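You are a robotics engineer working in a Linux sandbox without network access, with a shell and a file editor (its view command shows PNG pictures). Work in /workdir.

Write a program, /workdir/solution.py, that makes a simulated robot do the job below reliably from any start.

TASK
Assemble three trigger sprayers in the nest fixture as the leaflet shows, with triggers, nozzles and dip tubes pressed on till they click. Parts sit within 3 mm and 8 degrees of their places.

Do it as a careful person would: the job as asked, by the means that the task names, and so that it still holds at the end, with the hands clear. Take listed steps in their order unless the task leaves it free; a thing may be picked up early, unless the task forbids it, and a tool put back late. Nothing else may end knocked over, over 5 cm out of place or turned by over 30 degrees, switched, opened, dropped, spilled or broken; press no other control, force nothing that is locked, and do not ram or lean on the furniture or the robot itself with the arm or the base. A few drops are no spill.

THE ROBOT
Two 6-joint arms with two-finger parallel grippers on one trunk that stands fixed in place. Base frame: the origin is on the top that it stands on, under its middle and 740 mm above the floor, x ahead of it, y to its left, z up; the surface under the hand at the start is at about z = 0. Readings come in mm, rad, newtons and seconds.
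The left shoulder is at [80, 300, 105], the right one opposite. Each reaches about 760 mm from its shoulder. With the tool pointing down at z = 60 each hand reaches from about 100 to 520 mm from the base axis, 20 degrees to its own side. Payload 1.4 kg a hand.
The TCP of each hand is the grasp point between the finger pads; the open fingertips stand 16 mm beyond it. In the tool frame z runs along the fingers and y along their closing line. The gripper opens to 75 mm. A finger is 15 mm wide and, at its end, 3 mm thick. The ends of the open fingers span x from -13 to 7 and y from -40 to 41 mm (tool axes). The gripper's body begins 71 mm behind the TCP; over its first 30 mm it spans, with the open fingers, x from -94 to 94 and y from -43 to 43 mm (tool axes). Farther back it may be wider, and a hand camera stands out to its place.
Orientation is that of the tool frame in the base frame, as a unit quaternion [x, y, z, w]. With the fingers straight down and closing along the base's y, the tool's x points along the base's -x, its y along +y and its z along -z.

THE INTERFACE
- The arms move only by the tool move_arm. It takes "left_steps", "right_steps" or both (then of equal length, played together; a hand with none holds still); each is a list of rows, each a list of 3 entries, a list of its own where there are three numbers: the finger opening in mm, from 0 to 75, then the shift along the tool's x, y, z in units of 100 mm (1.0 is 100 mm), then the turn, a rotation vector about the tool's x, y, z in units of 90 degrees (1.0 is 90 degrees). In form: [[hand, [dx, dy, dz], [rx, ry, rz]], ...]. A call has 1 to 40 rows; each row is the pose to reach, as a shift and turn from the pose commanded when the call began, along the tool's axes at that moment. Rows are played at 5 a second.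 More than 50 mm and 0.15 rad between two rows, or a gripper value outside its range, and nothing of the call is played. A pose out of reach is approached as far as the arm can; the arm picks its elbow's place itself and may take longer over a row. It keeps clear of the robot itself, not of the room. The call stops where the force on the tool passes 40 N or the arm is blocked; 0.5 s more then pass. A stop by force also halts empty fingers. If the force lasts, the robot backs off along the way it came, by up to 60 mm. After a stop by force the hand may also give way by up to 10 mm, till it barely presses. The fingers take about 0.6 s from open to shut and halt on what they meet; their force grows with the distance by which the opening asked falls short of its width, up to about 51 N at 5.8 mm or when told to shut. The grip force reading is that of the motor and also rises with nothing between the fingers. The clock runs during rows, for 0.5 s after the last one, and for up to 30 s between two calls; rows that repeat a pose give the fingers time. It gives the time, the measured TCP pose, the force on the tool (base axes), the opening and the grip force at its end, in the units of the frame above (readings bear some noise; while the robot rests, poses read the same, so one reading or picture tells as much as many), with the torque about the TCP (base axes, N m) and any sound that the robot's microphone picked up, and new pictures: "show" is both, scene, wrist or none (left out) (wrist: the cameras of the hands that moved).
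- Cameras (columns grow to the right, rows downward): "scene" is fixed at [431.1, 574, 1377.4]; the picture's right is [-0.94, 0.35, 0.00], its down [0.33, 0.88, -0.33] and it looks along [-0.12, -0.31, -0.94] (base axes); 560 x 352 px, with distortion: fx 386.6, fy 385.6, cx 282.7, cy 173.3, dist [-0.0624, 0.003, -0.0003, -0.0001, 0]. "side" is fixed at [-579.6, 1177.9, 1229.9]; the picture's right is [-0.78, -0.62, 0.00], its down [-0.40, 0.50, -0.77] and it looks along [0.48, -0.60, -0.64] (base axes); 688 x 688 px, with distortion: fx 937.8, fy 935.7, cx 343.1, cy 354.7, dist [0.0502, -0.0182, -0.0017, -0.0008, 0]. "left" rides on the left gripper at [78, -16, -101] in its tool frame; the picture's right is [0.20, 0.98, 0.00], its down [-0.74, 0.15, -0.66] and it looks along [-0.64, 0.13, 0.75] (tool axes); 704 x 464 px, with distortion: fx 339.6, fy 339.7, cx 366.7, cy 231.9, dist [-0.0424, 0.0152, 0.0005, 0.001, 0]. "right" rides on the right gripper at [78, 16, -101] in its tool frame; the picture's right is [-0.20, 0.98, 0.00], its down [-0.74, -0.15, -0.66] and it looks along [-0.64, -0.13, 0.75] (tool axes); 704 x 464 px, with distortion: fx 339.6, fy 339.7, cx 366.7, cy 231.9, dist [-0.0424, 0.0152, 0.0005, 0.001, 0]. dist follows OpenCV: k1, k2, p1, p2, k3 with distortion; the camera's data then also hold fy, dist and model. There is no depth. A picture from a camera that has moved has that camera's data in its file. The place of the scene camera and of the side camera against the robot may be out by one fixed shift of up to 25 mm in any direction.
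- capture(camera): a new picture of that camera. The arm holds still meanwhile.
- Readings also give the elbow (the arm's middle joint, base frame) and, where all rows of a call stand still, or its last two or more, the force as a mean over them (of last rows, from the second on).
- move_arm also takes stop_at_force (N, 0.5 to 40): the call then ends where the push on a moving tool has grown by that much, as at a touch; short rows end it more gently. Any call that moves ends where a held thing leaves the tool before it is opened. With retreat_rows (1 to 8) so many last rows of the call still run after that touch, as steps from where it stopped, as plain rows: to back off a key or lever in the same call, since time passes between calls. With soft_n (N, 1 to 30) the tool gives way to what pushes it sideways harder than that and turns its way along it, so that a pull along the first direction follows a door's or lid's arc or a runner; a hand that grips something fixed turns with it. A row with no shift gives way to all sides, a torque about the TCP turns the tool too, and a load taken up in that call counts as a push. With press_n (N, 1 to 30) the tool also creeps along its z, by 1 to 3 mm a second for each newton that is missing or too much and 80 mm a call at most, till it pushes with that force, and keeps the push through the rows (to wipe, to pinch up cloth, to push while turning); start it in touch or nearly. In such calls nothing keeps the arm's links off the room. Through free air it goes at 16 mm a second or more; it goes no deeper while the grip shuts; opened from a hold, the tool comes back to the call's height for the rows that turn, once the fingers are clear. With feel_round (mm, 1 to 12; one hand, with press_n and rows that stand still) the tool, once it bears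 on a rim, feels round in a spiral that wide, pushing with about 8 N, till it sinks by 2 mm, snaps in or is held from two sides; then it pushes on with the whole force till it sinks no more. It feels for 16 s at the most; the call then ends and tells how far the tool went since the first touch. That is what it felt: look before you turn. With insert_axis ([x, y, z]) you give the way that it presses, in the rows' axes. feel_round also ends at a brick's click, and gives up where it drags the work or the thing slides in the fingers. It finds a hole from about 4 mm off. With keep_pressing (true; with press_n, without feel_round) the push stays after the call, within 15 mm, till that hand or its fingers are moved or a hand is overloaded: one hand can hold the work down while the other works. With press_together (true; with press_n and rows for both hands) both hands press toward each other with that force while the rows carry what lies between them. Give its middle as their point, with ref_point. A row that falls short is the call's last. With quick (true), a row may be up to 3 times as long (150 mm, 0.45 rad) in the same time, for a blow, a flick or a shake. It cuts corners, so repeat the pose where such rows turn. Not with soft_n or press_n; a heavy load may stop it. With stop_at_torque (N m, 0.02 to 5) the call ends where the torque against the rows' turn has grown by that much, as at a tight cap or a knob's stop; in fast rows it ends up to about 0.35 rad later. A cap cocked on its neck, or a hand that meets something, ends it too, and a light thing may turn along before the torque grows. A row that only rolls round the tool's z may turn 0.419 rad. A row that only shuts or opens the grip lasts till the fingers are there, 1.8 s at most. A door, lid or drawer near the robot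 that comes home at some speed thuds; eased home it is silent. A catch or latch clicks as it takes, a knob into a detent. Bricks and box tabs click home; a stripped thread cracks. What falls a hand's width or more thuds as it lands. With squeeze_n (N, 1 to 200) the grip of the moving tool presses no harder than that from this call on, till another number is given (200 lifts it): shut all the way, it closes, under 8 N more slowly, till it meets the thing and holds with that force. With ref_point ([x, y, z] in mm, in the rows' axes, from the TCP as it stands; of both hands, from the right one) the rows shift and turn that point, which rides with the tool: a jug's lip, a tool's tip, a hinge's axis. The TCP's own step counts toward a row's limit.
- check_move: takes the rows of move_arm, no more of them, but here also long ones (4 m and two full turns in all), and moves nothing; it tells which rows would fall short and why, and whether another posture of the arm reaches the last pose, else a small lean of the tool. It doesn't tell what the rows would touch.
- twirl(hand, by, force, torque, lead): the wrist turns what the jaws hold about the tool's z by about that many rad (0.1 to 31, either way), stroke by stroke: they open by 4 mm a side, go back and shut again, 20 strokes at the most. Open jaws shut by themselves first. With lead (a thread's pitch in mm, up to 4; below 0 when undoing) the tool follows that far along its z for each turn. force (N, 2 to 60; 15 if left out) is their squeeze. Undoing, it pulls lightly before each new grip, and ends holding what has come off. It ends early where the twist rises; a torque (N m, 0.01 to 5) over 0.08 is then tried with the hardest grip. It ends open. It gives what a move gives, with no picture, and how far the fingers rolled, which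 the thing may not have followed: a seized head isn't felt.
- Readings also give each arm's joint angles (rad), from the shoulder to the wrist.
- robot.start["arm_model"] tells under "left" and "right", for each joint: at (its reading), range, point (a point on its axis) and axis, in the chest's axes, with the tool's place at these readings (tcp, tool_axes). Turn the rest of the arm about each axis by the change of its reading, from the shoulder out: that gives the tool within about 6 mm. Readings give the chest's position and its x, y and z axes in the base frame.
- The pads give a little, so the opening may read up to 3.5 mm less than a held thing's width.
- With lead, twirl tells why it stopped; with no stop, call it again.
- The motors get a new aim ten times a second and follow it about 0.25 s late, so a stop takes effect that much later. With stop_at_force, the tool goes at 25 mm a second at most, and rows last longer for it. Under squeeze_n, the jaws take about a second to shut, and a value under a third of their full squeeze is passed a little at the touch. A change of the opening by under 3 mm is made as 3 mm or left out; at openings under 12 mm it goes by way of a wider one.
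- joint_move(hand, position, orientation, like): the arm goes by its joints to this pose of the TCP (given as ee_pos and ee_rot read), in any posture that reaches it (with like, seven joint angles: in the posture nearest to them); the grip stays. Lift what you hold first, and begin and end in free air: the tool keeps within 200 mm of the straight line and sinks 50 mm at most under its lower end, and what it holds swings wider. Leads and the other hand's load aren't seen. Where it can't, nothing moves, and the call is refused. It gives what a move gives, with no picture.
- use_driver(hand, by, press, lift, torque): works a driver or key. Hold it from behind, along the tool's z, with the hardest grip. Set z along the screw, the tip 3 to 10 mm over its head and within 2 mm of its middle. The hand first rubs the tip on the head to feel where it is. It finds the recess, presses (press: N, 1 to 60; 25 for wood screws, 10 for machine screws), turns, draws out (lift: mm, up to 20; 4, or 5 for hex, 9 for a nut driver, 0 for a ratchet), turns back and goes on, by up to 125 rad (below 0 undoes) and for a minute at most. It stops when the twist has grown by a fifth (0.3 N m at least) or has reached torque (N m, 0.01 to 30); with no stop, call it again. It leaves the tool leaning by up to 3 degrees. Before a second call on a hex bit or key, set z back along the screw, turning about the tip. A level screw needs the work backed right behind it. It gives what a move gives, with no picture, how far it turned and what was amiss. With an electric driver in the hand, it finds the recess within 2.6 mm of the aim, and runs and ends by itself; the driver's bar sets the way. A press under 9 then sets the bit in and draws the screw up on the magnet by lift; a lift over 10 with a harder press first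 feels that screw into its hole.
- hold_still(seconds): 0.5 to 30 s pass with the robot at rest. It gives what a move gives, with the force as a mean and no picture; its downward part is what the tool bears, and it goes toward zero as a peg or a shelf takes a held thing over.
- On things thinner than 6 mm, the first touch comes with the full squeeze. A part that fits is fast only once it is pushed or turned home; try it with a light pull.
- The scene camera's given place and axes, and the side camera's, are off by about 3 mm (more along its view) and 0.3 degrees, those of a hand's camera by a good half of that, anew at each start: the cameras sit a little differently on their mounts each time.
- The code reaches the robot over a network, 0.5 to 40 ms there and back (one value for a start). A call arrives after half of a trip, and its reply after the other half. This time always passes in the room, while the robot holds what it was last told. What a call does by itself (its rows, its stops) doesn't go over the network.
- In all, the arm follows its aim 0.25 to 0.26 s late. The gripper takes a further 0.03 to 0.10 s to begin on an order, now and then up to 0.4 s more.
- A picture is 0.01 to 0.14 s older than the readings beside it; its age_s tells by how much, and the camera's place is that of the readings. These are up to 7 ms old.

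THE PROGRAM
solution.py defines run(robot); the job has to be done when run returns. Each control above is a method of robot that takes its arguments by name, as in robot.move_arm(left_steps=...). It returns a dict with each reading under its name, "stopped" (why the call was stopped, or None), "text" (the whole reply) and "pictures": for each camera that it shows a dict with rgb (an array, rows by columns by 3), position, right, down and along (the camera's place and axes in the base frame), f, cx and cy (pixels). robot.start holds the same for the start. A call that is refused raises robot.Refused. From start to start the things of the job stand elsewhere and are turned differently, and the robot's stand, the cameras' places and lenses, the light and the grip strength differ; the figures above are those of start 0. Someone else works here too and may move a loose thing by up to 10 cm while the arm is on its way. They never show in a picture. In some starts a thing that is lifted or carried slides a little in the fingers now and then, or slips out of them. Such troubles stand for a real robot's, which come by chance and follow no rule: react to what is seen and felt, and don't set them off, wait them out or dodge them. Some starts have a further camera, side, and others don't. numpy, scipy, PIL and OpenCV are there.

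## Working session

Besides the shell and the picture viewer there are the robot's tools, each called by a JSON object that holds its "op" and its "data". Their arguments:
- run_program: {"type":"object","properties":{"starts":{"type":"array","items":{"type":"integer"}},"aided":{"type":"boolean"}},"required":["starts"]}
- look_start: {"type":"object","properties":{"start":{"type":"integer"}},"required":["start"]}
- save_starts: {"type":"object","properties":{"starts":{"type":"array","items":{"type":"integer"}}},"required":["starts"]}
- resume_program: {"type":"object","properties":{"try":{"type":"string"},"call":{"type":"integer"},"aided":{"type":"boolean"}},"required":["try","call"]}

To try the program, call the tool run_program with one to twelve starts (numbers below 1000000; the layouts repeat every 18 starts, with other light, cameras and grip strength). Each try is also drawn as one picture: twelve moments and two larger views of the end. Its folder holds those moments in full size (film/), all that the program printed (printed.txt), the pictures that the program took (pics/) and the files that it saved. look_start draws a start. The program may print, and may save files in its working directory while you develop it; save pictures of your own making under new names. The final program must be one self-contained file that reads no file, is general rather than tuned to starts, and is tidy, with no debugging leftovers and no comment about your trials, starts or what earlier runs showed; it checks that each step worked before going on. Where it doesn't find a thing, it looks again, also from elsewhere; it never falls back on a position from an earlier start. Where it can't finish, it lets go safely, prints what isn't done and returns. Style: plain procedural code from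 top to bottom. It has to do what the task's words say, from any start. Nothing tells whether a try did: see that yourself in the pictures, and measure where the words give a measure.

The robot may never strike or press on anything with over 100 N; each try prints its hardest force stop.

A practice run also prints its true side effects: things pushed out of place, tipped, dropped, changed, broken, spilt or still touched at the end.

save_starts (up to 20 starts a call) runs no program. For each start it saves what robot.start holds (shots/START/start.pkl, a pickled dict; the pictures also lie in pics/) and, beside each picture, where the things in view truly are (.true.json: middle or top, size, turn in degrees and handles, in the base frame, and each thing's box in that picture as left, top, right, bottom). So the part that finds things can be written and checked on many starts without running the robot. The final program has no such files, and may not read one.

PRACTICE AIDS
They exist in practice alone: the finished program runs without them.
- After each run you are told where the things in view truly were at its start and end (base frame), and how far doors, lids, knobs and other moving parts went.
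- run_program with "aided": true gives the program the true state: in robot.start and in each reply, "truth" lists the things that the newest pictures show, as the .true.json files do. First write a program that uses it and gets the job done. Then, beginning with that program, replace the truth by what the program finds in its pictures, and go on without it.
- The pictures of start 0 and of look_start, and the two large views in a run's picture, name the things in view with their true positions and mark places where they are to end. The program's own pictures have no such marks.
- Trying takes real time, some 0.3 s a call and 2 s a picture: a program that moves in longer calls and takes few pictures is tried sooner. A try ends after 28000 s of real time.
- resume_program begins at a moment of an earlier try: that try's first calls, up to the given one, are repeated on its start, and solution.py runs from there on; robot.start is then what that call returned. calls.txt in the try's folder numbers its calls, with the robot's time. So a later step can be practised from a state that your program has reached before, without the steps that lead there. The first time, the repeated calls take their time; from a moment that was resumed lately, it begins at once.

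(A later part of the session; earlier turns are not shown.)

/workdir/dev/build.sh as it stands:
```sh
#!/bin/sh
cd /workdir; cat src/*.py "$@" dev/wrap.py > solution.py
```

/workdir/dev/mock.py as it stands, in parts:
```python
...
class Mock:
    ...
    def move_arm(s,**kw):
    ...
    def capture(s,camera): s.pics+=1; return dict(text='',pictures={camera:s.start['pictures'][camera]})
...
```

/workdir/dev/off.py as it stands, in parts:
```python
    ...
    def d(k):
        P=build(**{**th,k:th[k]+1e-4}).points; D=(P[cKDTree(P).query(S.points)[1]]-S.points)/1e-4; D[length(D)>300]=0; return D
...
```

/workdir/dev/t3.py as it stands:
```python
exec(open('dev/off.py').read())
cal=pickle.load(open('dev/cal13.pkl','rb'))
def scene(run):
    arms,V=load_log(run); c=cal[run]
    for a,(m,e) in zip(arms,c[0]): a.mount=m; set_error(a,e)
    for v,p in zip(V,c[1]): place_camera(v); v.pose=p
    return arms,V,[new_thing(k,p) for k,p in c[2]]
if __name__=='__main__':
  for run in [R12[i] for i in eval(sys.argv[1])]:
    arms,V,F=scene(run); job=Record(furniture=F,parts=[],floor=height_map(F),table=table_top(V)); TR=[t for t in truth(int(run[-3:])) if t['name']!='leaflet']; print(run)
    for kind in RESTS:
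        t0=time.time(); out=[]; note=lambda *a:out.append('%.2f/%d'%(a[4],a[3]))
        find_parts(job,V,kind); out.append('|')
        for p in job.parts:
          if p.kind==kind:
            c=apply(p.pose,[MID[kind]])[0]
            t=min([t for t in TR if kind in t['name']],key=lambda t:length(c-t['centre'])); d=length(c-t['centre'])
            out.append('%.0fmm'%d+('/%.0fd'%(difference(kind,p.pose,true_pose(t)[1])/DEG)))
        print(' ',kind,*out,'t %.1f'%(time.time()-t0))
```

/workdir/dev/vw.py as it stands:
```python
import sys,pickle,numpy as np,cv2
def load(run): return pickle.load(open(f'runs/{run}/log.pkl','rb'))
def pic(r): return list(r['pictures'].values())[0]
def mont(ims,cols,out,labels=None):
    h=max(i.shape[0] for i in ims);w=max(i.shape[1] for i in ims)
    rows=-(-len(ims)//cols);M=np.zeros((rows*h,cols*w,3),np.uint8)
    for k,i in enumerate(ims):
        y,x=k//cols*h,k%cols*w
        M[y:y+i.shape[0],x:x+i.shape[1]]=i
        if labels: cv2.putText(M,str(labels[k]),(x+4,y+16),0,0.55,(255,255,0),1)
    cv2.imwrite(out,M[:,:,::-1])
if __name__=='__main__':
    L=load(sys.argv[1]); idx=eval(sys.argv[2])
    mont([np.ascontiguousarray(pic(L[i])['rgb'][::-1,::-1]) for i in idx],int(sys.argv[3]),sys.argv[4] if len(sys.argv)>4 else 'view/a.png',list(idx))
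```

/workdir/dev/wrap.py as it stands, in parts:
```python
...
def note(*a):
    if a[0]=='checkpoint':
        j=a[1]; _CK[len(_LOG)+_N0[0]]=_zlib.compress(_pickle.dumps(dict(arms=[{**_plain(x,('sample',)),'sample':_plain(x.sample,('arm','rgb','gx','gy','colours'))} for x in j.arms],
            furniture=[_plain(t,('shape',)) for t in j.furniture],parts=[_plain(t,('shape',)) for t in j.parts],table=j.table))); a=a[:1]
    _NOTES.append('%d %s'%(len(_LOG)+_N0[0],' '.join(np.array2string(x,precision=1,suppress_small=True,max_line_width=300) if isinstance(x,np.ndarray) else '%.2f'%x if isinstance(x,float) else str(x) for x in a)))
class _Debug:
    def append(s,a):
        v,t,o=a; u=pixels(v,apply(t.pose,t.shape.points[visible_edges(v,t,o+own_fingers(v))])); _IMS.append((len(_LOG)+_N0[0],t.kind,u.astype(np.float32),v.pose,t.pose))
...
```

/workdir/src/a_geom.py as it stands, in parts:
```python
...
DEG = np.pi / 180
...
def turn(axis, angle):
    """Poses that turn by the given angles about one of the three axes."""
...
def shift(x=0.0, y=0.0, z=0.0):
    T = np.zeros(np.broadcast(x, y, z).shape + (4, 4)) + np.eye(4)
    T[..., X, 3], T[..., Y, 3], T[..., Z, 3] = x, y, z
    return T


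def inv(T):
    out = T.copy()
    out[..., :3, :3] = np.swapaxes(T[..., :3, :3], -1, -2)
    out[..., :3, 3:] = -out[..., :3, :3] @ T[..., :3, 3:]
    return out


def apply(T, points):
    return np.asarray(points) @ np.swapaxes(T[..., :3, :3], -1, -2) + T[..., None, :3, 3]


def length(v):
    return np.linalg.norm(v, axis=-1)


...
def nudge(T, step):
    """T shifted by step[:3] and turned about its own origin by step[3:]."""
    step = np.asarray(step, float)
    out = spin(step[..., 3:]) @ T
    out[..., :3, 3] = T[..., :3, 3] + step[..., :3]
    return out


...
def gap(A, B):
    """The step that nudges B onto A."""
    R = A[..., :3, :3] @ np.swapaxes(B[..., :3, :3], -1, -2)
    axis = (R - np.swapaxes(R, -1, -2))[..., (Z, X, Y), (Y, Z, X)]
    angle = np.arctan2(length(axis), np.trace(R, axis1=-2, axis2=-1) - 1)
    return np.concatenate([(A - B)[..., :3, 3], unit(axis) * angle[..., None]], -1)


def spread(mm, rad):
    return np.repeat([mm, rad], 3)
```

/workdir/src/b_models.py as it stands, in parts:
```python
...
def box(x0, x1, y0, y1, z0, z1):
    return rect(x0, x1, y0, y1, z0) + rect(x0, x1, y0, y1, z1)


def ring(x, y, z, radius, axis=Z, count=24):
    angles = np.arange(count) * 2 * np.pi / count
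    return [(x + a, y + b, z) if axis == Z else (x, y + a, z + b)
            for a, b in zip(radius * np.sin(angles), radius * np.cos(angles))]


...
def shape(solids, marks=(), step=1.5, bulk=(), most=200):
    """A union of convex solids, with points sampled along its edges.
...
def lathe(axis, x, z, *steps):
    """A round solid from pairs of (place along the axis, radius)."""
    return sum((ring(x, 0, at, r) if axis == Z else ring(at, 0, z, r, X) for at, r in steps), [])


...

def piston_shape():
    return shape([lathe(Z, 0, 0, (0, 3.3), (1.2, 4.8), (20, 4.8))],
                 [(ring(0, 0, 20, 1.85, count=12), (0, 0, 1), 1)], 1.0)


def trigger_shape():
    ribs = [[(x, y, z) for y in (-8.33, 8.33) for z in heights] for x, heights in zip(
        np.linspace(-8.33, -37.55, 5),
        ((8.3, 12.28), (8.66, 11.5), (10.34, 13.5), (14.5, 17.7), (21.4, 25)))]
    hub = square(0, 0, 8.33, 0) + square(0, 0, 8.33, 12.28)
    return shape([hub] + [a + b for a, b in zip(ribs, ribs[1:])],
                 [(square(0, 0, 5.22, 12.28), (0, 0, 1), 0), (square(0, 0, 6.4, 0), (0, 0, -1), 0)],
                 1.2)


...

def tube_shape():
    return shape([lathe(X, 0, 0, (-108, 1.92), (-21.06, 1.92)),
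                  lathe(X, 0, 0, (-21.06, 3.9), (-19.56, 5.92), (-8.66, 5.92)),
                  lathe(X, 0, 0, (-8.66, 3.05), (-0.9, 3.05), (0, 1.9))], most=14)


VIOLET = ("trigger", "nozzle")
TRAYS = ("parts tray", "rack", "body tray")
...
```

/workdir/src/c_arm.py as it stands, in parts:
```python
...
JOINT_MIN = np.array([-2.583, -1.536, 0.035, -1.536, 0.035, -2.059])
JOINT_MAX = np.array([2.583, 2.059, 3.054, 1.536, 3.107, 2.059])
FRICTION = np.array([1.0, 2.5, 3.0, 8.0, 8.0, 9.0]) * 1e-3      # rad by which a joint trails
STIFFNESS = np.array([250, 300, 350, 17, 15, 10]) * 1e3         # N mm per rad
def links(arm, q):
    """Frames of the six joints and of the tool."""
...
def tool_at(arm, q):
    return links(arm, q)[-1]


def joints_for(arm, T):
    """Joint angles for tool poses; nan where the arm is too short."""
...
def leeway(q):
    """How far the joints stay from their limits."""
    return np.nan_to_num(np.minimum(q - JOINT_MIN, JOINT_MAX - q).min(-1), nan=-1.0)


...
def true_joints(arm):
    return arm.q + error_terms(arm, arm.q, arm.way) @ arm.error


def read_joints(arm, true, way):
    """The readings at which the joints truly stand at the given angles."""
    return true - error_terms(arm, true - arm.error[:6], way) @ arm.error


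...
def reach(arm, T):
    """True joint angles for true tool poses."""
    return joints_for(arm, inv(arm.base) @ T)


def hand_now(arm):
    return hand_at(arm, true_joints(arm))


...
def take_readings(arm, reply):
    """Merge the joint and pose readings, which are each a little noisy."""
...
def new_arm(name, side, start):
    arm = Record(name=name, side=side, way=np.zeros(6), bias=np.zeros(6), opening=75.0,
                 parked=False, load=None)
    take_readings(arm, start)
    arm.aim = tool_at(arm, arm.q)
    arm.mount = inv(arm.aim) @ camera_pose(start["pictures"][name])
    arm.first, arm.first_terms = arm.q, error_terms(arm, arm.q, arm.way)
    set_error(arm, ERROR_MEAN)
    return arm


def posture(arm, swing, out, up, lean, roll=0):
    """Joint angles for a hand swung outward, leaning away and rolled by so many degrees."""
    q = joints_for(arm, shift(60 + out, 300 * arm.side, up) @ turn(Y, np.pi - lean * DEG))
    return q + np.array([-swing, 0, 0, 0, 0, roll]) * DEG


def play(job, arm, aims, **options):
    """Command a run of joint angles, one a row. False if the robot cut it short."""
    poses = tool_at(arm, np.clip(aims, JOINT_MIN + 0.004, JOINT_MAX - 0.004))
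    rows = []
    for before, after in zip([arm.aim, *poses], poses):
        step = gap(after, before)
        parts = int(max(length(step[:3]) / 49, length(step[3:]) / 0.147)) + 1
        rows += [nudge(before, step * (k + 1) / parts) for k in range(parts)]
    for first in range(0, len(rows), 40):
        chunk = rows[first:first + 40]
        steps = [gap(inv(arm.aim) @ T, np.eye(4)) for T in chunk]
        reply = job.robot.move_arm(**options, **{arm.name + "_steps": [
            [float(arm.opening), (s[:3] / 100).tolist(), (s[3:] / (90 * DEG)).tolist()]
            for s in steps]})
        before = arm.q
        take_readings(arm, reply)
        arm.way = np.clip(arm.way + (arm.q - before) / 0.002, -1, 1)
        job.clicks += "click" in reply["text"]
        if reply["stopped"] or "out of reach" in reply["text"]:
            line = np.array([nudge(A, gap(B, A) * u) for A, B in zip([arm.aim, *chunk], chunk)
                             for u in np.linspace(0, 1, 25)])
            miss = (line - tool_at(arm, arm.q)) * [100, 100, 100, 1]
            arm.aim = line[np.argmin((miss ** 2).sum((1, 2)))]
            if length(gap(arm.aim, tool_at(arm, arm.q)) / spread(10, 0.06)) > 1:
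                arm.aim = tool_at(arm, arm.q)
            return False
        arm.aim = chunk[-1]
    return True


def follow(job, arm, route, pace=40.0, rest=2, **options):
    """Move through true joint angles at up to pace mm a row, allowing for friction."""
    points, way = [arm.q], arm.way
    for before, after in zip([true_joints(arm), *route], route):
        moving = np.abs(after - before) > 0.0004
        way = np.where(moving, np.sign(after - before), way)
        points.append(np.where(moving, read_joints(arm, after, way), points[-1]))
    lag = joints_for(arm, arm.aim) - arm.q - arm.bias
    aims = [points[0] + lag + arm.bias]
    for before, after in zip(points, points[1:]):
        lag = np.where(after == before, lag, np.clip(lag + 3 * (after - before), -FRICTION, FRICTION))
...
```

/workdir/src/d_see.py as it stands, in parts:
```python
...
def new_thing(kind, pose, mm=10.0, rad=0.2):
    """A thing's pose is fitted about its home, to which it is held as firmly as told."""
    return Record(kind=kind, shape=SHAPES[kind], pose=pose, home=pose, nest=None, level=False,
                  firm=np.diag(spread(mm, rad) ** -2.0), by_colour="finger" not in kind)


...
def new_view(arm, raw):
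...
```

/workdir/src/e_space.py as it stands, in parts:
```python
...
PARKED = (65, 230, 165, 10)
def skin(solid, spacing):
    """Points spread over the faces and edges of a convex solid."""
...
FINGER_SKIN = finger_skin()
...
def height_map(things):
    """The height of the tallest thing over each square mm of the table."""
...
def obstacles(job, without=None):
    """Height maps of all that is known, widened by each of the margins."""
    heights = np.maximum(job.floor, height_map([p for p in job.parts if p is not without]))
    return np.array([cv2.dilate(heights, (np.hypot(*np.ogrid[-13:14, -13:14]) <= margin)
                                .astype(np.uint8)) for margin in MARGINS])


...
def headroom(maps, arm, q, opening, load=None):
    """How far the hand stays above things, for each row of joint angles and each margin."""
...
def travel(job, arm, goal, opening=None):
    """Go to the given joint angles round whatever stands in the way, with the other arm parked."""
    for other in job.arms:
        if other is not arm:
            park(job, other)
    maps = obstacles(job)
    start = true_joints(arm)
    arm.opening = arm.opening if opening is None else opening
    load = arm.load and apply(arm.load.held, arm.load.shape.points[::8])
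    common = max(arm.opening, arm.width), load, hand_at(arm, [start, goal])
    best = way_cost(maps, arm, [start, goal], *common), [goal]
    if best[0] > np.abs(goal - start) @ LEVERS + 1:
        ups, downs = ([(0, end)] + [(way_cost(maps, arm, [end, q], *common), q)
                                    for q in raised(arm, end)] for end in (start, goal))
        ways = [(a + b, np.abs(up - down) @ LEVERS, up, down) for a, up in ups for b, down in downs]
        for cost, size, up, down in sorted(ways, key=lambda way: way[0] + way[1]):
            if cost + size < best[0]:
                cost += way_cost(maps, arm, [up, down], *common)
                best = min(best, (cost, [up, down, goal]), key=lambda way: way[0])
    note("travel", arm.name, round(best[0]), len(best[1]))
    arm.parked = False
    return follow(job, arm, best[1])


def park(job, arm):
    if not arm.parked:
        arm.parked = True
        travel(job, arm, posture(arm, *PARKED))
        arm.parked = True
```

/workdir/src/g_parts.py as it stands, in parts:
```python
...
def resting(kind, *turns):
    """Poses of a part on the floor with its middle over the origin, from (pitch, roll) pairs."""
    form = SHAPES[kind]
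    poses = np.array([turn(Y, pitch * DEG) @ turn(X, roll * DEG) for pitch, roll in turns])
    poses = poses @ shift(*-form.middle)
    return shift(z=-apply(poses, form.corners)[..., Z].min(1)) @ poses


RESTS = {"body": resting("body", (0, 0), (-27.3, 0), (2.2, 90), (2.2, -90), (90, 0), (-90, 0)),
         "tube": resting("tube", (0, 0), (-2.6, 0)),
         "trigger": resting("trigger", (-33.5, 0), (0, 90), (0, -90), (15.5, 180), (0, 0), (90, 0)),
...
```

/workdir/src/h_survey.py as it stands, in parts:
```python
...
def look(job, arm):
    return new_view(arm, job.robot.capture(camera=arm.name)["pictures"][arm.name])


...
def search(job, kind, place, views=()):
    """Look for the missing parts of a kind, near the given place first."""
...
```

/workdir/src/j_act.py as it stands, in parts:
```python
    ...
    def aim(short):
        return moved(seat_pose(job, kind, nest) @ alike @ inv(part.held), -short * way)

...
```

View /workdir/view/a.png

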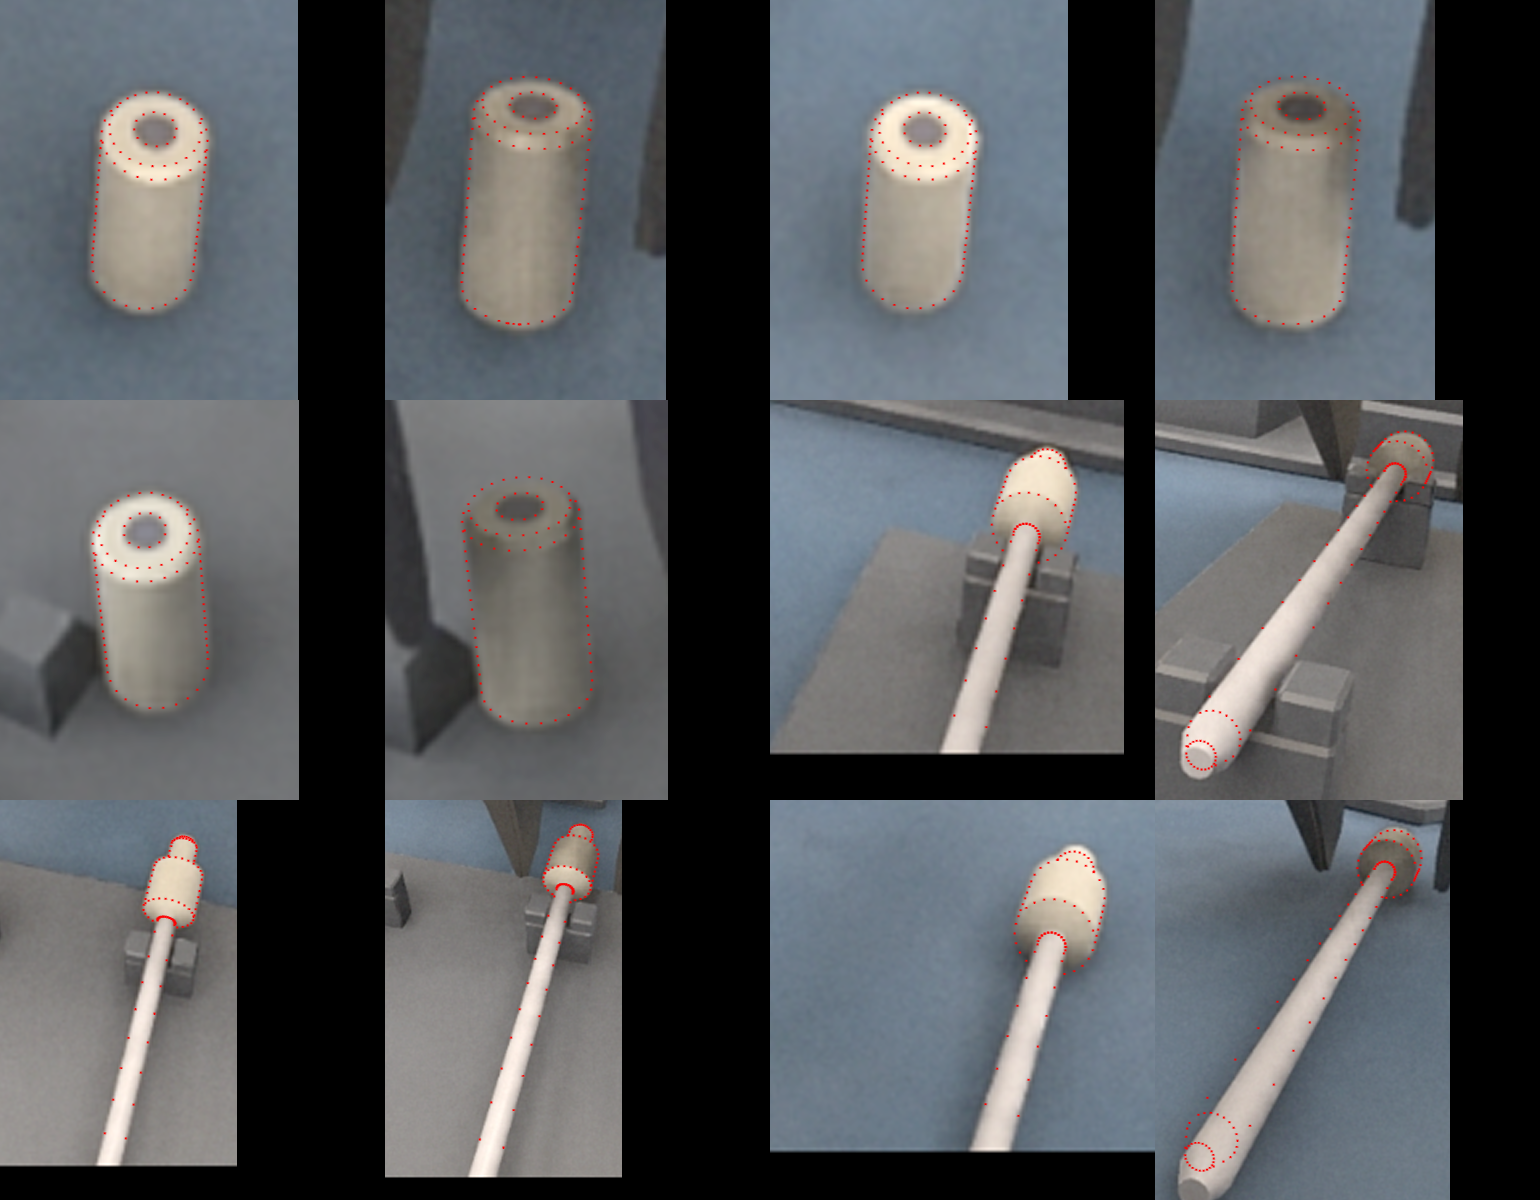

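```bash
cd /workdir && python3 - <<'EOF'
import re
p='src/b_models.py'; s=open(p).read()
a=s.index('def piston_shape'); b=s.index('def trigger_shape')
s=s[:a]+'''def piston_shape():
    return shape([lathe(Z, 0, 0, (0, 3.3), (1.6, 4.9), (19.2, 4.9), (20, 4.15))],
                 [(ring(0, 0, 20.3, 2, count=12), (0, 0, 1), 1)], 1.0)


'''+s[b:]
a=s.index('def tube_shape'); b=s.index('VIOLET =')
s=s[:a]+'''def tube_shape():
    return shape([lathe(X, 0, 0, (-108.5, 1.0), (-106, 2.03), (-21.3, 2.03)),
                  lathe(X, 0, 0, (-21.3, 3.0), (-19.8, 5.98), (-8.5, 5.98)),
                  lathe(X, 0, 0, (-8.5, 3.2), (-1.2, 3.2), (0, 2.2))], most=24)


'''+s[b:]
open(p,'w').write(s)
EOF
cat > dev/x_probe.py <<'EOF'

def run(robot):
    job = Record(robot=robot, clicks=0, failures=[], parts=[], debug=[],
                 furniture=[new_thing("stand", np.eye(4))],
                 arms=[new_arm("left", 1, robot.start), new_arm("right", -1, robot.start)])
    for arm in job.arms:
        follow(job, arm, [posture(arm, 0, 260, 150, 5), posture(arm, *PARKED)], rest=0)
    arm = job.arms[0]
    follow(job,arm,[posture(arm,-30,260,100,0)])
    rng=np.random.default_rng(0); out=[]
    while len(out)<700:
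        if len(out)<450: a=rng.uniform(-1,2.3); r=rng.uniform(60,230); p=(r*np.cos(a),r*np.sin(a))
        else: a=rng.uniform(-1.6,1.6); r=rng.uniform(60,220); p=(60+r*np.cos(a),300+r*np.sin(a))
        sw=np.arctan2(p[1]-300,p[0]-60)
        T=shift(*p,rng.choice([18,18,50,100,150]))@turn(Z,sw)@turn(Y,np.pi-rng.uniform(-25,45)*DEG)@turn(X,rng.normal()*.25)@turn(Z,rng.uniform(-2,2))
        if leeway(joints_for(arm,T))<.05: continue
        rows=[]
        for q in np.linspace(arm.q,joints_for(arm,T),5)[1:]:
            s=gap(inv(arm.aim)@tool_at(arm,q),np.eye(4)); rows.append([30.,(s[:3]/100).tolist(),(s[3:]/(90*DEG)).tolist()])
        r=robot._r.check_move(left_steps=rows); out.append((T,{k:v for k,v in r.items() if k!='truth'}))
    import pickle; pickle.dump(out,open('out.pkl','wb'))
EOF
dev/build.sh dev/x_probe.py
```

```text
(no output)
```

{"op": "run_program", "data": {"starts": [21], "aided": true}}

```text
start 21: the program ran to its end; ended at 12 s after 703 calls; force stops 0; side effects: none; picture: runs/016_start21/film.png
truly, at the start (base frame, mm): sprayer body middle [124.0, 488.0, 35.0], turned -101.0 degrees; pump piston middle [298.0, -135.0, 18.0], turned 49.0 degrees; sprayer body middle [186.0, 158.0, 32.0], turned -72.0 degrees; pump piston middle [122.0, -103.0, 10.0], turned -11.0 degrees; sprayer body middle [294.0, 78.0, 35.0], turned 132.0 degrees; pump piston middle [270.0, 203.0, 10.0], turned -162.0 degrees; blue trigger middle [349.0, -198.0, 15.0], turned 154.0 degrees; blue nozzle middle [64.0, 56.0, 8.0], turned -105.0 degrees; dip tube middle [235.0, 434.0, 20.0], turned -90.0 degrees; blue trigger middle [141.0, -8.0, 7.0], turned 102.0 degrees; blue nozzle middle [259.0, -139.0, 16.0], turned 90.0 degrees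; dip tube middle [235.0, 386.0, 20.0], turned -90.0 degrees; blue trigger middle [312.0, -71.0, 15.0], turned -178.0 degrees; blue nozzle middle [217.0, 37.0, 8.0], turned -54.0 degrees; dip tube middle [235.0, 338.0, 20.0], turned -90.0 degrees; leaflet middle [568.0, 174.0, 133.0], turned -81.0 degrees
truly, at the end (base frame, mm): sprayer body middle [124.0, 488.0, 35.0], turned -101.0 degrees; pump piston middle [298.0, -135.0, 18.0], turned 49.0 degrees; sprayer body middle [186.0, 158.0, 32.0], turned -72.0 degrees; pump piston middle [122.0, -103.0, 10.0], turned -11.0 degrees; sprayer body middle [294.0, 78.0, 35.0], turned 132.0 degrees; pump piston middle [270.0, 203.0, 10.0], turned -162.0 degrees; blue trigger middle [349.0, -198.0, 15.0], turned 154.0 degrees; blue nozzle middle [64.0, 56.0, 8.0], turned -105.0 degrees; dip tube middle [235.0, 434.0, 20.0], turned -90.0 degrees; blue trigger middle [141.0, -8.0, 7.0], turned 102.0 degrees; blue nozzle middle [259.0, -139.0, 16.0], turned 90.0 degrees; dip tube middle [235.0, 386.0, 20.0], turned -90.0 degrees; blue trigger middle [312.0, -71.0, 15.0], turned -178.0 degrees; blue nozzle middle [217.0, 37.0, 8.0], turned -54.0 degrees; dip tube middle [235.0, 338.0, 20.0], turned -90.0 degrees; leaflet middle [568.0, 174.0, 133.0], turned -81.0 degrees
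calls 3 pics 0 cpu 2
```

```bash
cd /workdir && python3 -c "
import pickle,re,collections
o=pickle.load(open('runs/016_start21/out.pkl','rb'))
c=collections.Counter(re.sub(r'-?[\d.]+','#',r['text']) for T,r in o)
for k,v in c.most_common(8): print(v,k[:400])
print([r for T,r in o if 'body' in r['text']][0])
"
```

```text
379 every row is in reach
125 left hand would fall short: row # (row #: the arm would meet the robot's body; short by # mm and # rad; no clear posture reaches the last pose from here; it does with the tool turned by [#, #, #] rad about the base axes)
64 left hand would fall short: row # (row #: the arm would meet the robot's body; short by # mm and # rad; no clear posture reaches the last pose from here)
47 left hand would fall short: row #, # (row #: the arm would meet the robot's body; short by # mm and # rad; no clear posture reaches the last pose from here)
41 left hand would fall short: row #, # (row #: the arm would meet the robot's body; short by # mm and # rad; no clear posture reaches the last pose from here; it does with the tool turned by [#, #, #] rad about the base axes)
28 left hand would fall short: row #, # (row #: the arm would meet the robot's body; short by # mm and # rad; another posture of the arm reaches the last pose)
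7 left hand would fall short: row # (row #: the arm would meet the robot's body; short by # mm and # rad; another posture of the arm reaches the last pose)
5 left hand would fall short: row # (row #: joint # at its end (# is at the shoulder); short by # mm and # rad; another posture of the arm reaches the last pose)
{'stopped': None, 'text': "left hand would fall short: row 4 (row 4: the arm would meet the robot's body; short by 64.0 mm and 0.681 rad; no clear posture reaches the last pose from here)", 'left hand would fall short': "row 4 (row 4: the arm would meet the robot's body; short by 64.0 mm and 0.681 rad; no clear posture reaches the last pose from here)", 'pictures': {}}
```

```bash
cd /workdir && cat > /tmp/a.py <<'EOF'
exec(open('dev/off.py').read())
import re
o=pickle.load(open('runs/016_start21/out.pkl','rb'))
o=[x for x in o if 'joint' not in x[1]['text']]
T=np.array([x[0] for x in o]); bad=np.array(['short' in x[1]['text'] and '4 (' in x[1]['text'] for x in o])
arm=Record(side=1,base=np.eye(4)); q=joints_for(arm,T)
job=Record(parts=[],floor=height_map([new_thing('stand',np.eye(4))])); room=headroom(obstacles(job),arm,q,75)
mast=length(T[:,:2,3])<length(T[:,:2,3]-[60,300])
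for name,m in(('mast',mast),('shoulder',~mast)):
    for k in(0,2): ok=room[:,k]>0; print(name,k,'n',m.sum(),'bad',(bad&m).sum(),'missed',(bad&m&ok).sum(),'overcautious',(~bad&m&~ok).sum())
F=links(arm,q); fing=FINGER_SKIN+[0,37.5,0]
parts={'fing':apply(T,np.vstack([fing,fing*[1,-1,1]])),'palm':apply(T,skin(box(-96,12,-47,47,-100,-60),14)),'cam':apply(T,skin(box(70,102,-32,0,-126,-93),12)),'tube':apply(T,skin(box(-80,-8,-36,36,-200,-100),20))}
for i in np.flatnonzero(bad&(room[:,0]>0))[:60]:
    c=np.array([0,0]) if mast[i] else np.array([60,300]); s=''
    for n,P in parts.items(): j=length(P[i,:,:2]-c).argmin(); s+=' %s %3.0f z%3.0f'%(n,length(P[i,j,:2]-c),P[i,j,2])
    print('M' if mast[i] else 'S',T[i,:3,3].round(),q[i].round(1),s,re.search(r'by ([\d.]+) mm',o[i][1]['text'])[1])
EOF
export OMP_NUM_THREADS=1; python3 /tmp/a.py
```

```text
mast 0 n 414 bad 168 missed 13 overcautious 113
mast 2 n 414 bad 168 missed 12 overcautious 120
shoulder 0 n 280 bad 147 missed 11 overcautious 62
shoulder 2 n 280 bad 147 missed 8 overcautious 64
S [ 60. 159.  18.] [ 2.1 -0.4  2.6  1.   1.7 -1.4]  fing  74 z 83 palm  87 z 71 cam 140 z156 tube 100 z110 44.0
S [ 52. 163. 100.] [ 1.2 -0.9  2.5  1.2  1.5  1.1]  fing  54 z140 palm  56 z173 cam 112 z209 tube  27 z270 6.0
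S [ -7. 196.  50.] [ 1.8 -0.4  2.5  1.1  1.5  0.8]  fing  74 z121 palm  80 z111 cam 112 z147 tube 103 z150 58.0
S [ 23. 203.  50.] [ 2.5 -0.1  2.4  1.3  1.7 -0.7]  fing  60 z 45 palm  75 z116 cam  86 z167 tube 108 z143 37.0
M [-126.  154.   50.] [2.5 0.3 1.9 1.3 1.8 1. ]  fing 112 z140 palm 118 z126 cam 277 z135 tube 148 z158 118.0
M [ 25. 121.  50.] [ 2.2 -0.3  2.4  1.1  1.8 -1.5]  fing  77 z117 palm  82 z109 cam 108 z195 tube 109 z143 10.0
M [-99. 138.  50.] [ 2.3 -0.6  2.7  0.4  1.6  0.3]  fing  87 z153 palm  98 z148 cam 236 z 80 tube 121 z171 62.0
S [ 79. 170.  18.] [ 2.  -0.   2.5  1.   1.9 -0.7]  fing  85 z 77 palm  93 z 79 cam 102 z133 tube 121 z106 35.0
M [-117.  154.  100.] [ 2.4 -0.   1.9  1.4  1.7  1.7]  fing 104 z177 palm 100 z167 cam 269 z174 tube 122 z205 79.0
M [-44. 134. 100.] [ 2.2 -0.8  2.5  1.   1.4 -1.8]  fing 126 z161 palm 123 z175 cam  98 z177 tube 151 z205 61.0
M [ 126. -153.   18.] [ 1.6  0.8  1.1  1.3  1.7 -1.5]  fing 107 z 78 palm 121 z 68 cam 213 z152 tube 134 z109 29.0
M [ -8.  92. 150.] [ 2.  -0.2  1.9  1.4  1.5 -1.5]  fing  38 z221 palm  44 z250 cam  91 z237 tube  63 z351 68.0
M [-65.  89. 100.] [ 2.4 -0.5  2.4  0.8  1.8 -1.4]  fing  99 z103 palm 104 z175 cam  77 z197 tube 134 z204 35.0
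S [ 62. 170. 100.] [ 1.7 -0.9  2.4  1.3  1.4 -1.7]  fing  45 z155 palm  51 z189 cam 138 z206 tube  34 z288 5.0
M [-81. 156.  50.] [ 2.1 -0.3  2.4  0.8  1.3  0. ]  fing  74 z124 palm  82 z156 cam 222 z120 tube  89 z249 58.0
M [-94. 126.  50.] [2.5 0.1 2.  1.1 1.9 0.2]  fing 113 z 86 palm 124 z120 cam 209 z140 tube 147 z156 92.0
M [-113.  140.   18.] [ 2.4 -0.2  2.4  0.6  1.5 -0.2]  fing 117 z 85 palm 130 z119 cam 195 z 86 tube 138 z223 110.0
M [-116.  147.   50.] [ 2.4 -0.3  2.4  0.8  1.7  1.4]  fing 114 z145 palm 106 z127 cam 275 z124 tube 130 z165 80.0
S [-44. 176. 150.] [ 2.1 -0.2  1.9  1.5  1.5  0.3]  fing 141 z133 palm 139 z209 cam  84 z251 tube 164 z247 16.0
S [144. 277. 100.] [ 0.4 -0.5  2.3  1.5  1.5 -0.7]  fing  55 z 91 palm  56 z167 cam  52 z200 tube  84 z204 13.0
M [ 86. 136.  50.] [ 1.9 -0.8  2.7  0.8  1.9 -0.8]  fing  85 z152 palm  88 z137 cam 253 z121 tube 124 z164 14.0
S [101. 192. 100.] [ 1.7 -0.7  2.4  1.3  1.7 -0.8]  fing  43 z156 palm  48 z188 cam  68 z216 tube  50 z288 5.0
S [108. 426. 100.] [-1.5 -1.   2.5  1.1  1.5  1. ]  fing  49 z135 palm  46 z166 cam 100 z194 tube  14 z264 20.0
S [102. 139.  50.] [ 1.7 -0.8  2.7  0.8  1.7 -0.9]  fing  84 z 88 palm  81 z120 cam  88 z141 tube  55 z218 6.0
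```

```bash
cd /workdir && cat > /tmp/a.py <<'EOF'
exec(open('dev/off.py').read())
n0,L,_,_=pickle.load(open('runs/013_start21/log.pkl','rb'))
print(L[430][2]['text'][-700:])
st=pickle.load(open('shots/21/start.pkl','rb'))
F=np.array([0.7,3.2,3.3,8.2,8.5,10.2])*1e-3
a=Record(name='left',side=1); take_readings(a,st); a.aim=tool_at(a,a.q); res=[]
for i,(n,k,r) in enumerate(L):
    if n!='move_arm' or 'left_steps' not in k: continue
    P=[a.aim@nudge(np.eye(4),[*np.array(d)*100,*np.array(t)*np.pi/2]) for w,d,t in k['left_steps']]; a.aim=P[-1]; take_readings(a,r)
    if 'out of reach' in r['text']: print(i+1,gap(tool_at(a,a.q),a.aim)*spread(1,1e3),a.q); a.aim=tool_at(a,a.q); continue
    if len(P)>4:
        d=joints_for(a,P[-1])-joints_for(a,P[-5]); m=joints_for(a,P[-1])-a.q-F*np.sign(d); m[np.abs(d)<.01]=np.nan; res.append((i+1,*m*1e3))
res=np.array(res)
for lo,hi in((0,400),(432,700)):
    m=(res[:,0]>lo)&(res[:,0]<hi); print(np.nanmean(res[m,1:],0),np.nanstd(res[m,1:],0))
EOF
export OMP_NUM_THREADS=1; python3 /tmp/a.py
```

```text
t_joint angles: [1.124, 0.363, 0.0, 1.887, 1.295, 1.103, 0.731]
left_elbow: [109.0, 198.0, 352.2]
left hand out of reach, approached as far as the arm can: row 2 (row 2: the arm would meet the robot's body; short by 8.0 mm and 0.0 rad)
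right_ee_pos: [165.5, -530.2, 168.8]
right_ee_rot: [0.508, 0.849, -0.077, 0.12]
right_wrist_force: [0.0, 0.9, -0.9]
right_ft_torque: [0.01, -0.05, -0.02]
right_width: 27.0
right_finger_force: 0.1
right_joint angles: [-1.138, -0.155, 0.0, 1.784, 1.227, 1.562, -0.058]
right_elbow: [51.0, -281.1, 365.9]
left joints allow a turn about the tool's z of: [2.967, -1.222]
chest position: [-0.1, 0.1, 104.9]
chest axes: [[1.0, 0.0, 0.0], [0.0, 1.0, 0.0], [0.0, 0.0, 1.0]]
404 [  2.42   1.4   14.11   3.73  -5.14 -13.83] [1.38 0.01 2.08 1.04 1.47 1.08]
407 [ 0.65 -0.93 13.47  3.47  0.65  4.13] [1.38 0.01 2.07 1.04 1.48 1.09]
410 [ 3.76  0.41 12.67 -1.34 -7.53 -3.2 ] [1.37 0.   2.08 1.04 1.47 1.08]
418 [-2.75 -0.08 13.   -2.53 19.39  0.1 ] [1.38 0.   2.08 1.04 1.47 1.09]
423 [ 0.51  7.29  1.37 37.69 -5.36 -6.53] [ 1.51 -0.51  2.55  0.5   1.37 -0.3 ]
431 [ 10.75  -3.64  23.08 -10.43  -2.13  -0.54] [1.12 0.36 1.89 1.3  1.1  0.73]
[-0.08  0.64  0.21 -6.56 -0.53 -0.65] [ 1.89  4.56  5.26 20.97  2.38  2.86]
[  3.46   3.51 -22.85 -25.    26.32  -7.64] [11.27  9.04 10.16 82.42 45.67  9.88]
```

```bash
cd /workdir && grep -E "^(414|427|423|431) REPLY" runs/013_start21/notes.txt | cut -c1-500; cat > /tmp/a.py <<'EOF'
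exec(open('dev/off.py').read())
from scipy.optimize import least_squares
n0,L,_,_=pickle.load(open('runs/013_start21/log.pkl','rb'))
F=np.array([0.7,3.2,3.3,8.2,8.5,10.2])*1e-3
a=Record(name='left',side=1); take_readings(a,L[430][2]); M=tool_at(a,a.q); rel=np.eye(4); D=[]
print(np.array([np.r_[np.array(d)*100,np.array(t)*np.pi/2*1e3] for w,d,t in L[430][1]['left_steps']]))
for i,(n,k,r) in enumerate(L[431:]):
    if n!='move_arm' or 'left_steps' not in k: continue
    P=[rel@nudge(np.eye(4),[*np.array(d)*100,*np.array(t)*np.pi/2]) for w,d,t in k['left_steps']]; rel=P[-1]; take_readings(a,r)
    if len(P)>6: D.append((P[-1],P[-5],a.q))
def f(x):
    A=nudge(M,x*spread(1,1e-3)); out=[]
    for p,o,q in D:
        d=joints_for(a,M@p)-joints_for(a,M@o); out.append((joints_for(a,A@p)-q-F*np.sign(d))[np.abs(d)>.01]*1e3)
    return np.concatenate(out)
s=least_squares(f,np.zeros(6),loss='soft_l1',f_scale=3); print(s.x,np.std(s.fun))
take_readings(a,L[429][2]); print(gap(tool_at(a,a.q),M)*spread(1,1e3))
EOF
export OMP_NUM_THREADS=1; python3 /tmp/a.py
```

```text
414 REPLY None ["right hand out of reach, approached as far as the arm can: row 3 (row 3: the arm would meet the robot's body; short by 8.0 mm and 0.0 rad)"]
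423 REPLY None ["left hand out of reach, approached as far as the arm can: row 5 (row 5: the arm would meet the robot's body; short by 6.0 mm and 0.017 rad)"]
427 REPLY None ["right hand out of reach, approached as far as the arm can: row 3 (row 3: the arm would meet the robot's body; short by 9.0 mm and 0.0 rad)"]
431 REPLY None ["left hand out of reach, approached as far as the arm can: row 2 (row 2: the arm would meet the robot's body; short by 8.0 mm and 0.0 rad)"]
[[-2.7  -1.06 12.26  2.49 -0.43 -1.44]
 [-6.89 -1.83 37.09  7.54 -0.67 -4.19]
 [-8.36 -1.5  49.6  10.09 -0.47 -5.51]
 [-8.36 -1.5  49.6  10.09 -0.47 -5.51]
 [-8.36 -1.5  49.6  10.09 -0.47 -5.51]]
[ -1.13  -3.91  -2.5  -12.08  -0.39   8.38] 3.64165135079237Traceback (most recent call last):
  File "/tmp/a.py", line 17, in <module>
    take_readings(a,L[429][2]); print(gap(tool_at(a,a.q),M)*spread(1,1e3))
    ~~~~~~~~~~~~~^^^^^^^^^^^^^
  File "/workdir/src/c_arm.py", line 124, in take_readings
    q = np.delete(np.array(reply[arm.name + "_joint angles"], float), 2)
                           ~~~~~^^^^^^^^^^^^^^^^^^^^^^^^^^^^
KeyError: 'left_joint angles'
```

```bash
cd /workdir && python3 - <<'EOF'
p='src/c_arm.py'; s=open(p).read()
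s=s.replace('''    arm = Record(name=name, side=side, way=np.zeros(6), bias=np.zeros(6), opening=75.0,
                 parked=False, load=None)''','''    arm = Record(name=name, side=side, way=np.zeros(6), doubt=0.1, opening=75.0, parked=False,
                 load=None)''')
a=s.index('def play(')
s=s[:a]+'''def play(job, arm, aims, **options):
    """Command a run of joint angles, one a row. False if the robot cut it short."""
    poses = tool_at(arm, np.clip(aims, JOINT_MIN + 0.004, JOINT_MAX - 0.004))
    rows = []
    for before, after in zip([arm.aim, *poses], poses):
        step = gap(after, before)
        parts = int(max(length(step[:3]) / 49, length(step[3:]) / 0.147)) + 1
        rows += [nudge(before, step * (k + 1) / parts) for k in range(parts)]
    for first in range(0, len(rows), 40):
        chunk = rows[first:first + 40]
        steps = [gap(inv(arm.aim) @ T, np.eye(4)) for T in chunk]
        job.reply = job.robot.move_arm(**options, **{arm.name + "_steps": [
            [float(arm.opening), (s[:3] / 100).tolist(), (s[3:] / (90 * DEG)).tolist()]
            for s in steps]})
        before = arm.q
        take_readings(arm, job.reply)
        arm.way = np.clip(arm.way + (arm.q - before) / 0.002, -1, 1)
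        job.clicks += any(sound in job.reply["text"] for sound in ("snap", "click"))
        if job.reply["stopped"] or "out of reach" in job.reply["text"]:
            line = np.array([nudge(A, gap(B, A) * u) for A, B in zip([arm.aim, *chunk], chunk)
                             for u in np.linspace(0, 1, 25)])
            misses = length(gap(line, tool_at(arm, arm.q)) / spread(6, 0.04))
            arm.aim = line[misses.argmin()] if misses.min() < 1 else tool_at(arm, arm.q)
            arm.doubt = 1.0
            return False
        arm.aim = chunk[-1]
    return True


def follow(job, arm, route, pace=40.0, rest=1):
    """Move through true joint angles at up to pace mm a row, leading each joint by its friction.

    A stop leaves the commanded pose in doubt, so long moves also serve to find it again.
    """
    aims, at, way = [joints_for(arm, arm.aim)], arm.q, arm.way
    for before, after in zip([true_joints(arm), *route], route):
        way = np.where(np.abs(after - before) > 0.0015, np.sign(after - before), way)
        goal = read_joints(arm, after, way)
        aims += list(np.linspace(at, goal, 9) + np.clip(1.5 * (goal - at), -FRICTION, FRICTION))
        at = goal
    poses = tool_at(arm, aims)
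    steps = gap(poses[1:], poses[:-1])
    run = np.cumsum([0, *np.maximum(length(steps[:, :3]), 320 * length(steps[:, 3:])) + 1e-6])
    count = int(run[-1] / pace) + 2
    speed = np.minimum(1, np.minimum(np.arange(count), np.arange(count)[::-1]) * 0.5 + 0.5)
    marks = np.concatenate([np.cumsum(speed) / speed.sum(), np.ones(rest)]) * run[-1]
    if not play(job, arm, np.transpose([np.interp(marks, run, a) for a in np.transpose(aims)])):
        return False
    note("miss", round(run[-1]), gap(tool_at(arm, arm.q), tool_at(arm, at))[:3], (arm.q - at) * 1e3, arm.force)
    if run[-1] > 60 and rest and leeway(aims[-1]) > 0:
        arm.aim = tool_at(arm, aims[-1] + arm.doubt * np.clip(arm.q - at, -0.03, 0.03))
        arm.doubt /= 1 + arm.doubt
    return True


def set_fingers(job, arm, opening, rows=2, **options):
    arm.opening = float(np.clip(opening, 0, 75))
    return play(job, arm, [joints_for(arm, arm.aim)] * rows, **options)


def glide(job, arm, T, pace=15.0, rest=1):
    """Move the hand to a pose in a straight line."""
    now = hand_now(arm)
    step = gap(T, now)
    shares = np.linspace(0, 1, int(length(step[:3]) / 12) + 2)[1:]
    route = reach(arm, nudge(now, shares[:, None] * step))
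    return leeway(route - arm.error[:6]).min() > -0.05 and follow(job, arm, route, pace, rest)


'''
s=s.replace("FRICTION = np.array([1.0, 2.5, 3.0, 8.0, 8.0, 9.0]) * 1e-3      #","FRICTION = np.array([0.7, 3.0, 3.2, 8.5, 8.5, 10.0]) * 1e-3     #")
open(p,'w').write(s)

p='src/h_survey.py'; s=open(p).read()
s=s.replace('''    return new_view(arm, job.robot.capture(camera=arm.name)["pictures"][arm.name])''','''    set_fingers(job, arm, arm.opening, 1, show="wrist")
    return new_view(arm, job.reply["pictures"][arm.name])''')
open(p,'w').write(s)

p='src/e_space.py'; s=open(p).read()
s=s.replace('''    for other in job.arms:
        if other is not arm:
            park(job, other)
    maps''','''    if leeway(goal - arm.error[:6]) < -0.15:
        return False
    for other in job.arms:
        if other is not arm:
            park(job, other)
    maps''')
open(p,'w').write(s)

p='src/g_parts.py'; s=open(p).read()
s=s.replace('resting("tube", (0, 0), (-2.6, 0))','resting("tube", (-2.6, 0), (0, 0))')
open(p,'w').write(s)
EOF
cat dev/t6.py
```

```text
"""plans on the surveyed scenes"""
__name__='x'
exec(open('dev/t3.py').read())
def scene_job(run):
    f='/tmp/job%s.pkl'%run[-3:]
    if not os.path.exists(f):
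        arms,V,F=scene(run); job=Record(furniture=F,parts=[],floor=height_map(F),table=table_top(V),arms=arms,failures=[])
        for kind in RESTS: find_parts(job,V,kind)
        pickle.dump(job,open(f,'wb'))
    job=pickle.load(open(f,'rb')); job.fixture=[t for t in job.furniture if t.kind=='fixture'][0]; return job
def rehearse(job):
    for kind in SEATS:
        out=[]; t0=time.time()
        for it in range(12):
            nests=[n for n in range(3) if not seated(job,kind,n) and (kind=='body' or seated(job,'body',n))]; loose=[p for p in job.parts if p.kind==kind and p.nest is None]
            if not loose or not nests: break
            plan=min([plan_moves(job,p,nests) for p in loose],key=lambda p:p.cost); p=plan.part
            if plan.cost>1e6: out.append('NOPLAN %s'%[q.pose[:3,3].round() for q in loose]); break
            T=p.pose@plan.alike@plan.grip; lean=lambda T:'%d'%np.degrees(np.arcsin(-T[2,0]))
            if plan.put: p.pose=plan.put.part; out.append('%s%.0f(%s>%s@%d,%d)'%(plan.arm.name[0],plan.cost,lean(T),lean(plan.put.tool),*p.pose[:2,3]))
            else:
                poses,c=seat_costs(job,obstacles(job,p),plan.arm,kind,nests,grip_table([(plan.grip,plan.width,0)])); i,j,_=np.unravel_index(c.argmin(),c.shape)
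                p.nest=nests[i]; p.pose=poses[i,j]; out.append('%s%.0f(%s>%s N%d)'%(plan.arm.name[0].upper(),plan.cost,lean(T),lean(p.pose@plan.grip),p.nest))
        print(' ',kind,*out,'t%.0f'%(time.time()-t0))
for i in eval(sys.argv[1]):
    job=scene_job(R12[i]); print(R12[i][-3:],job.fixture.pose[:2,3]); rehearse(job)
```

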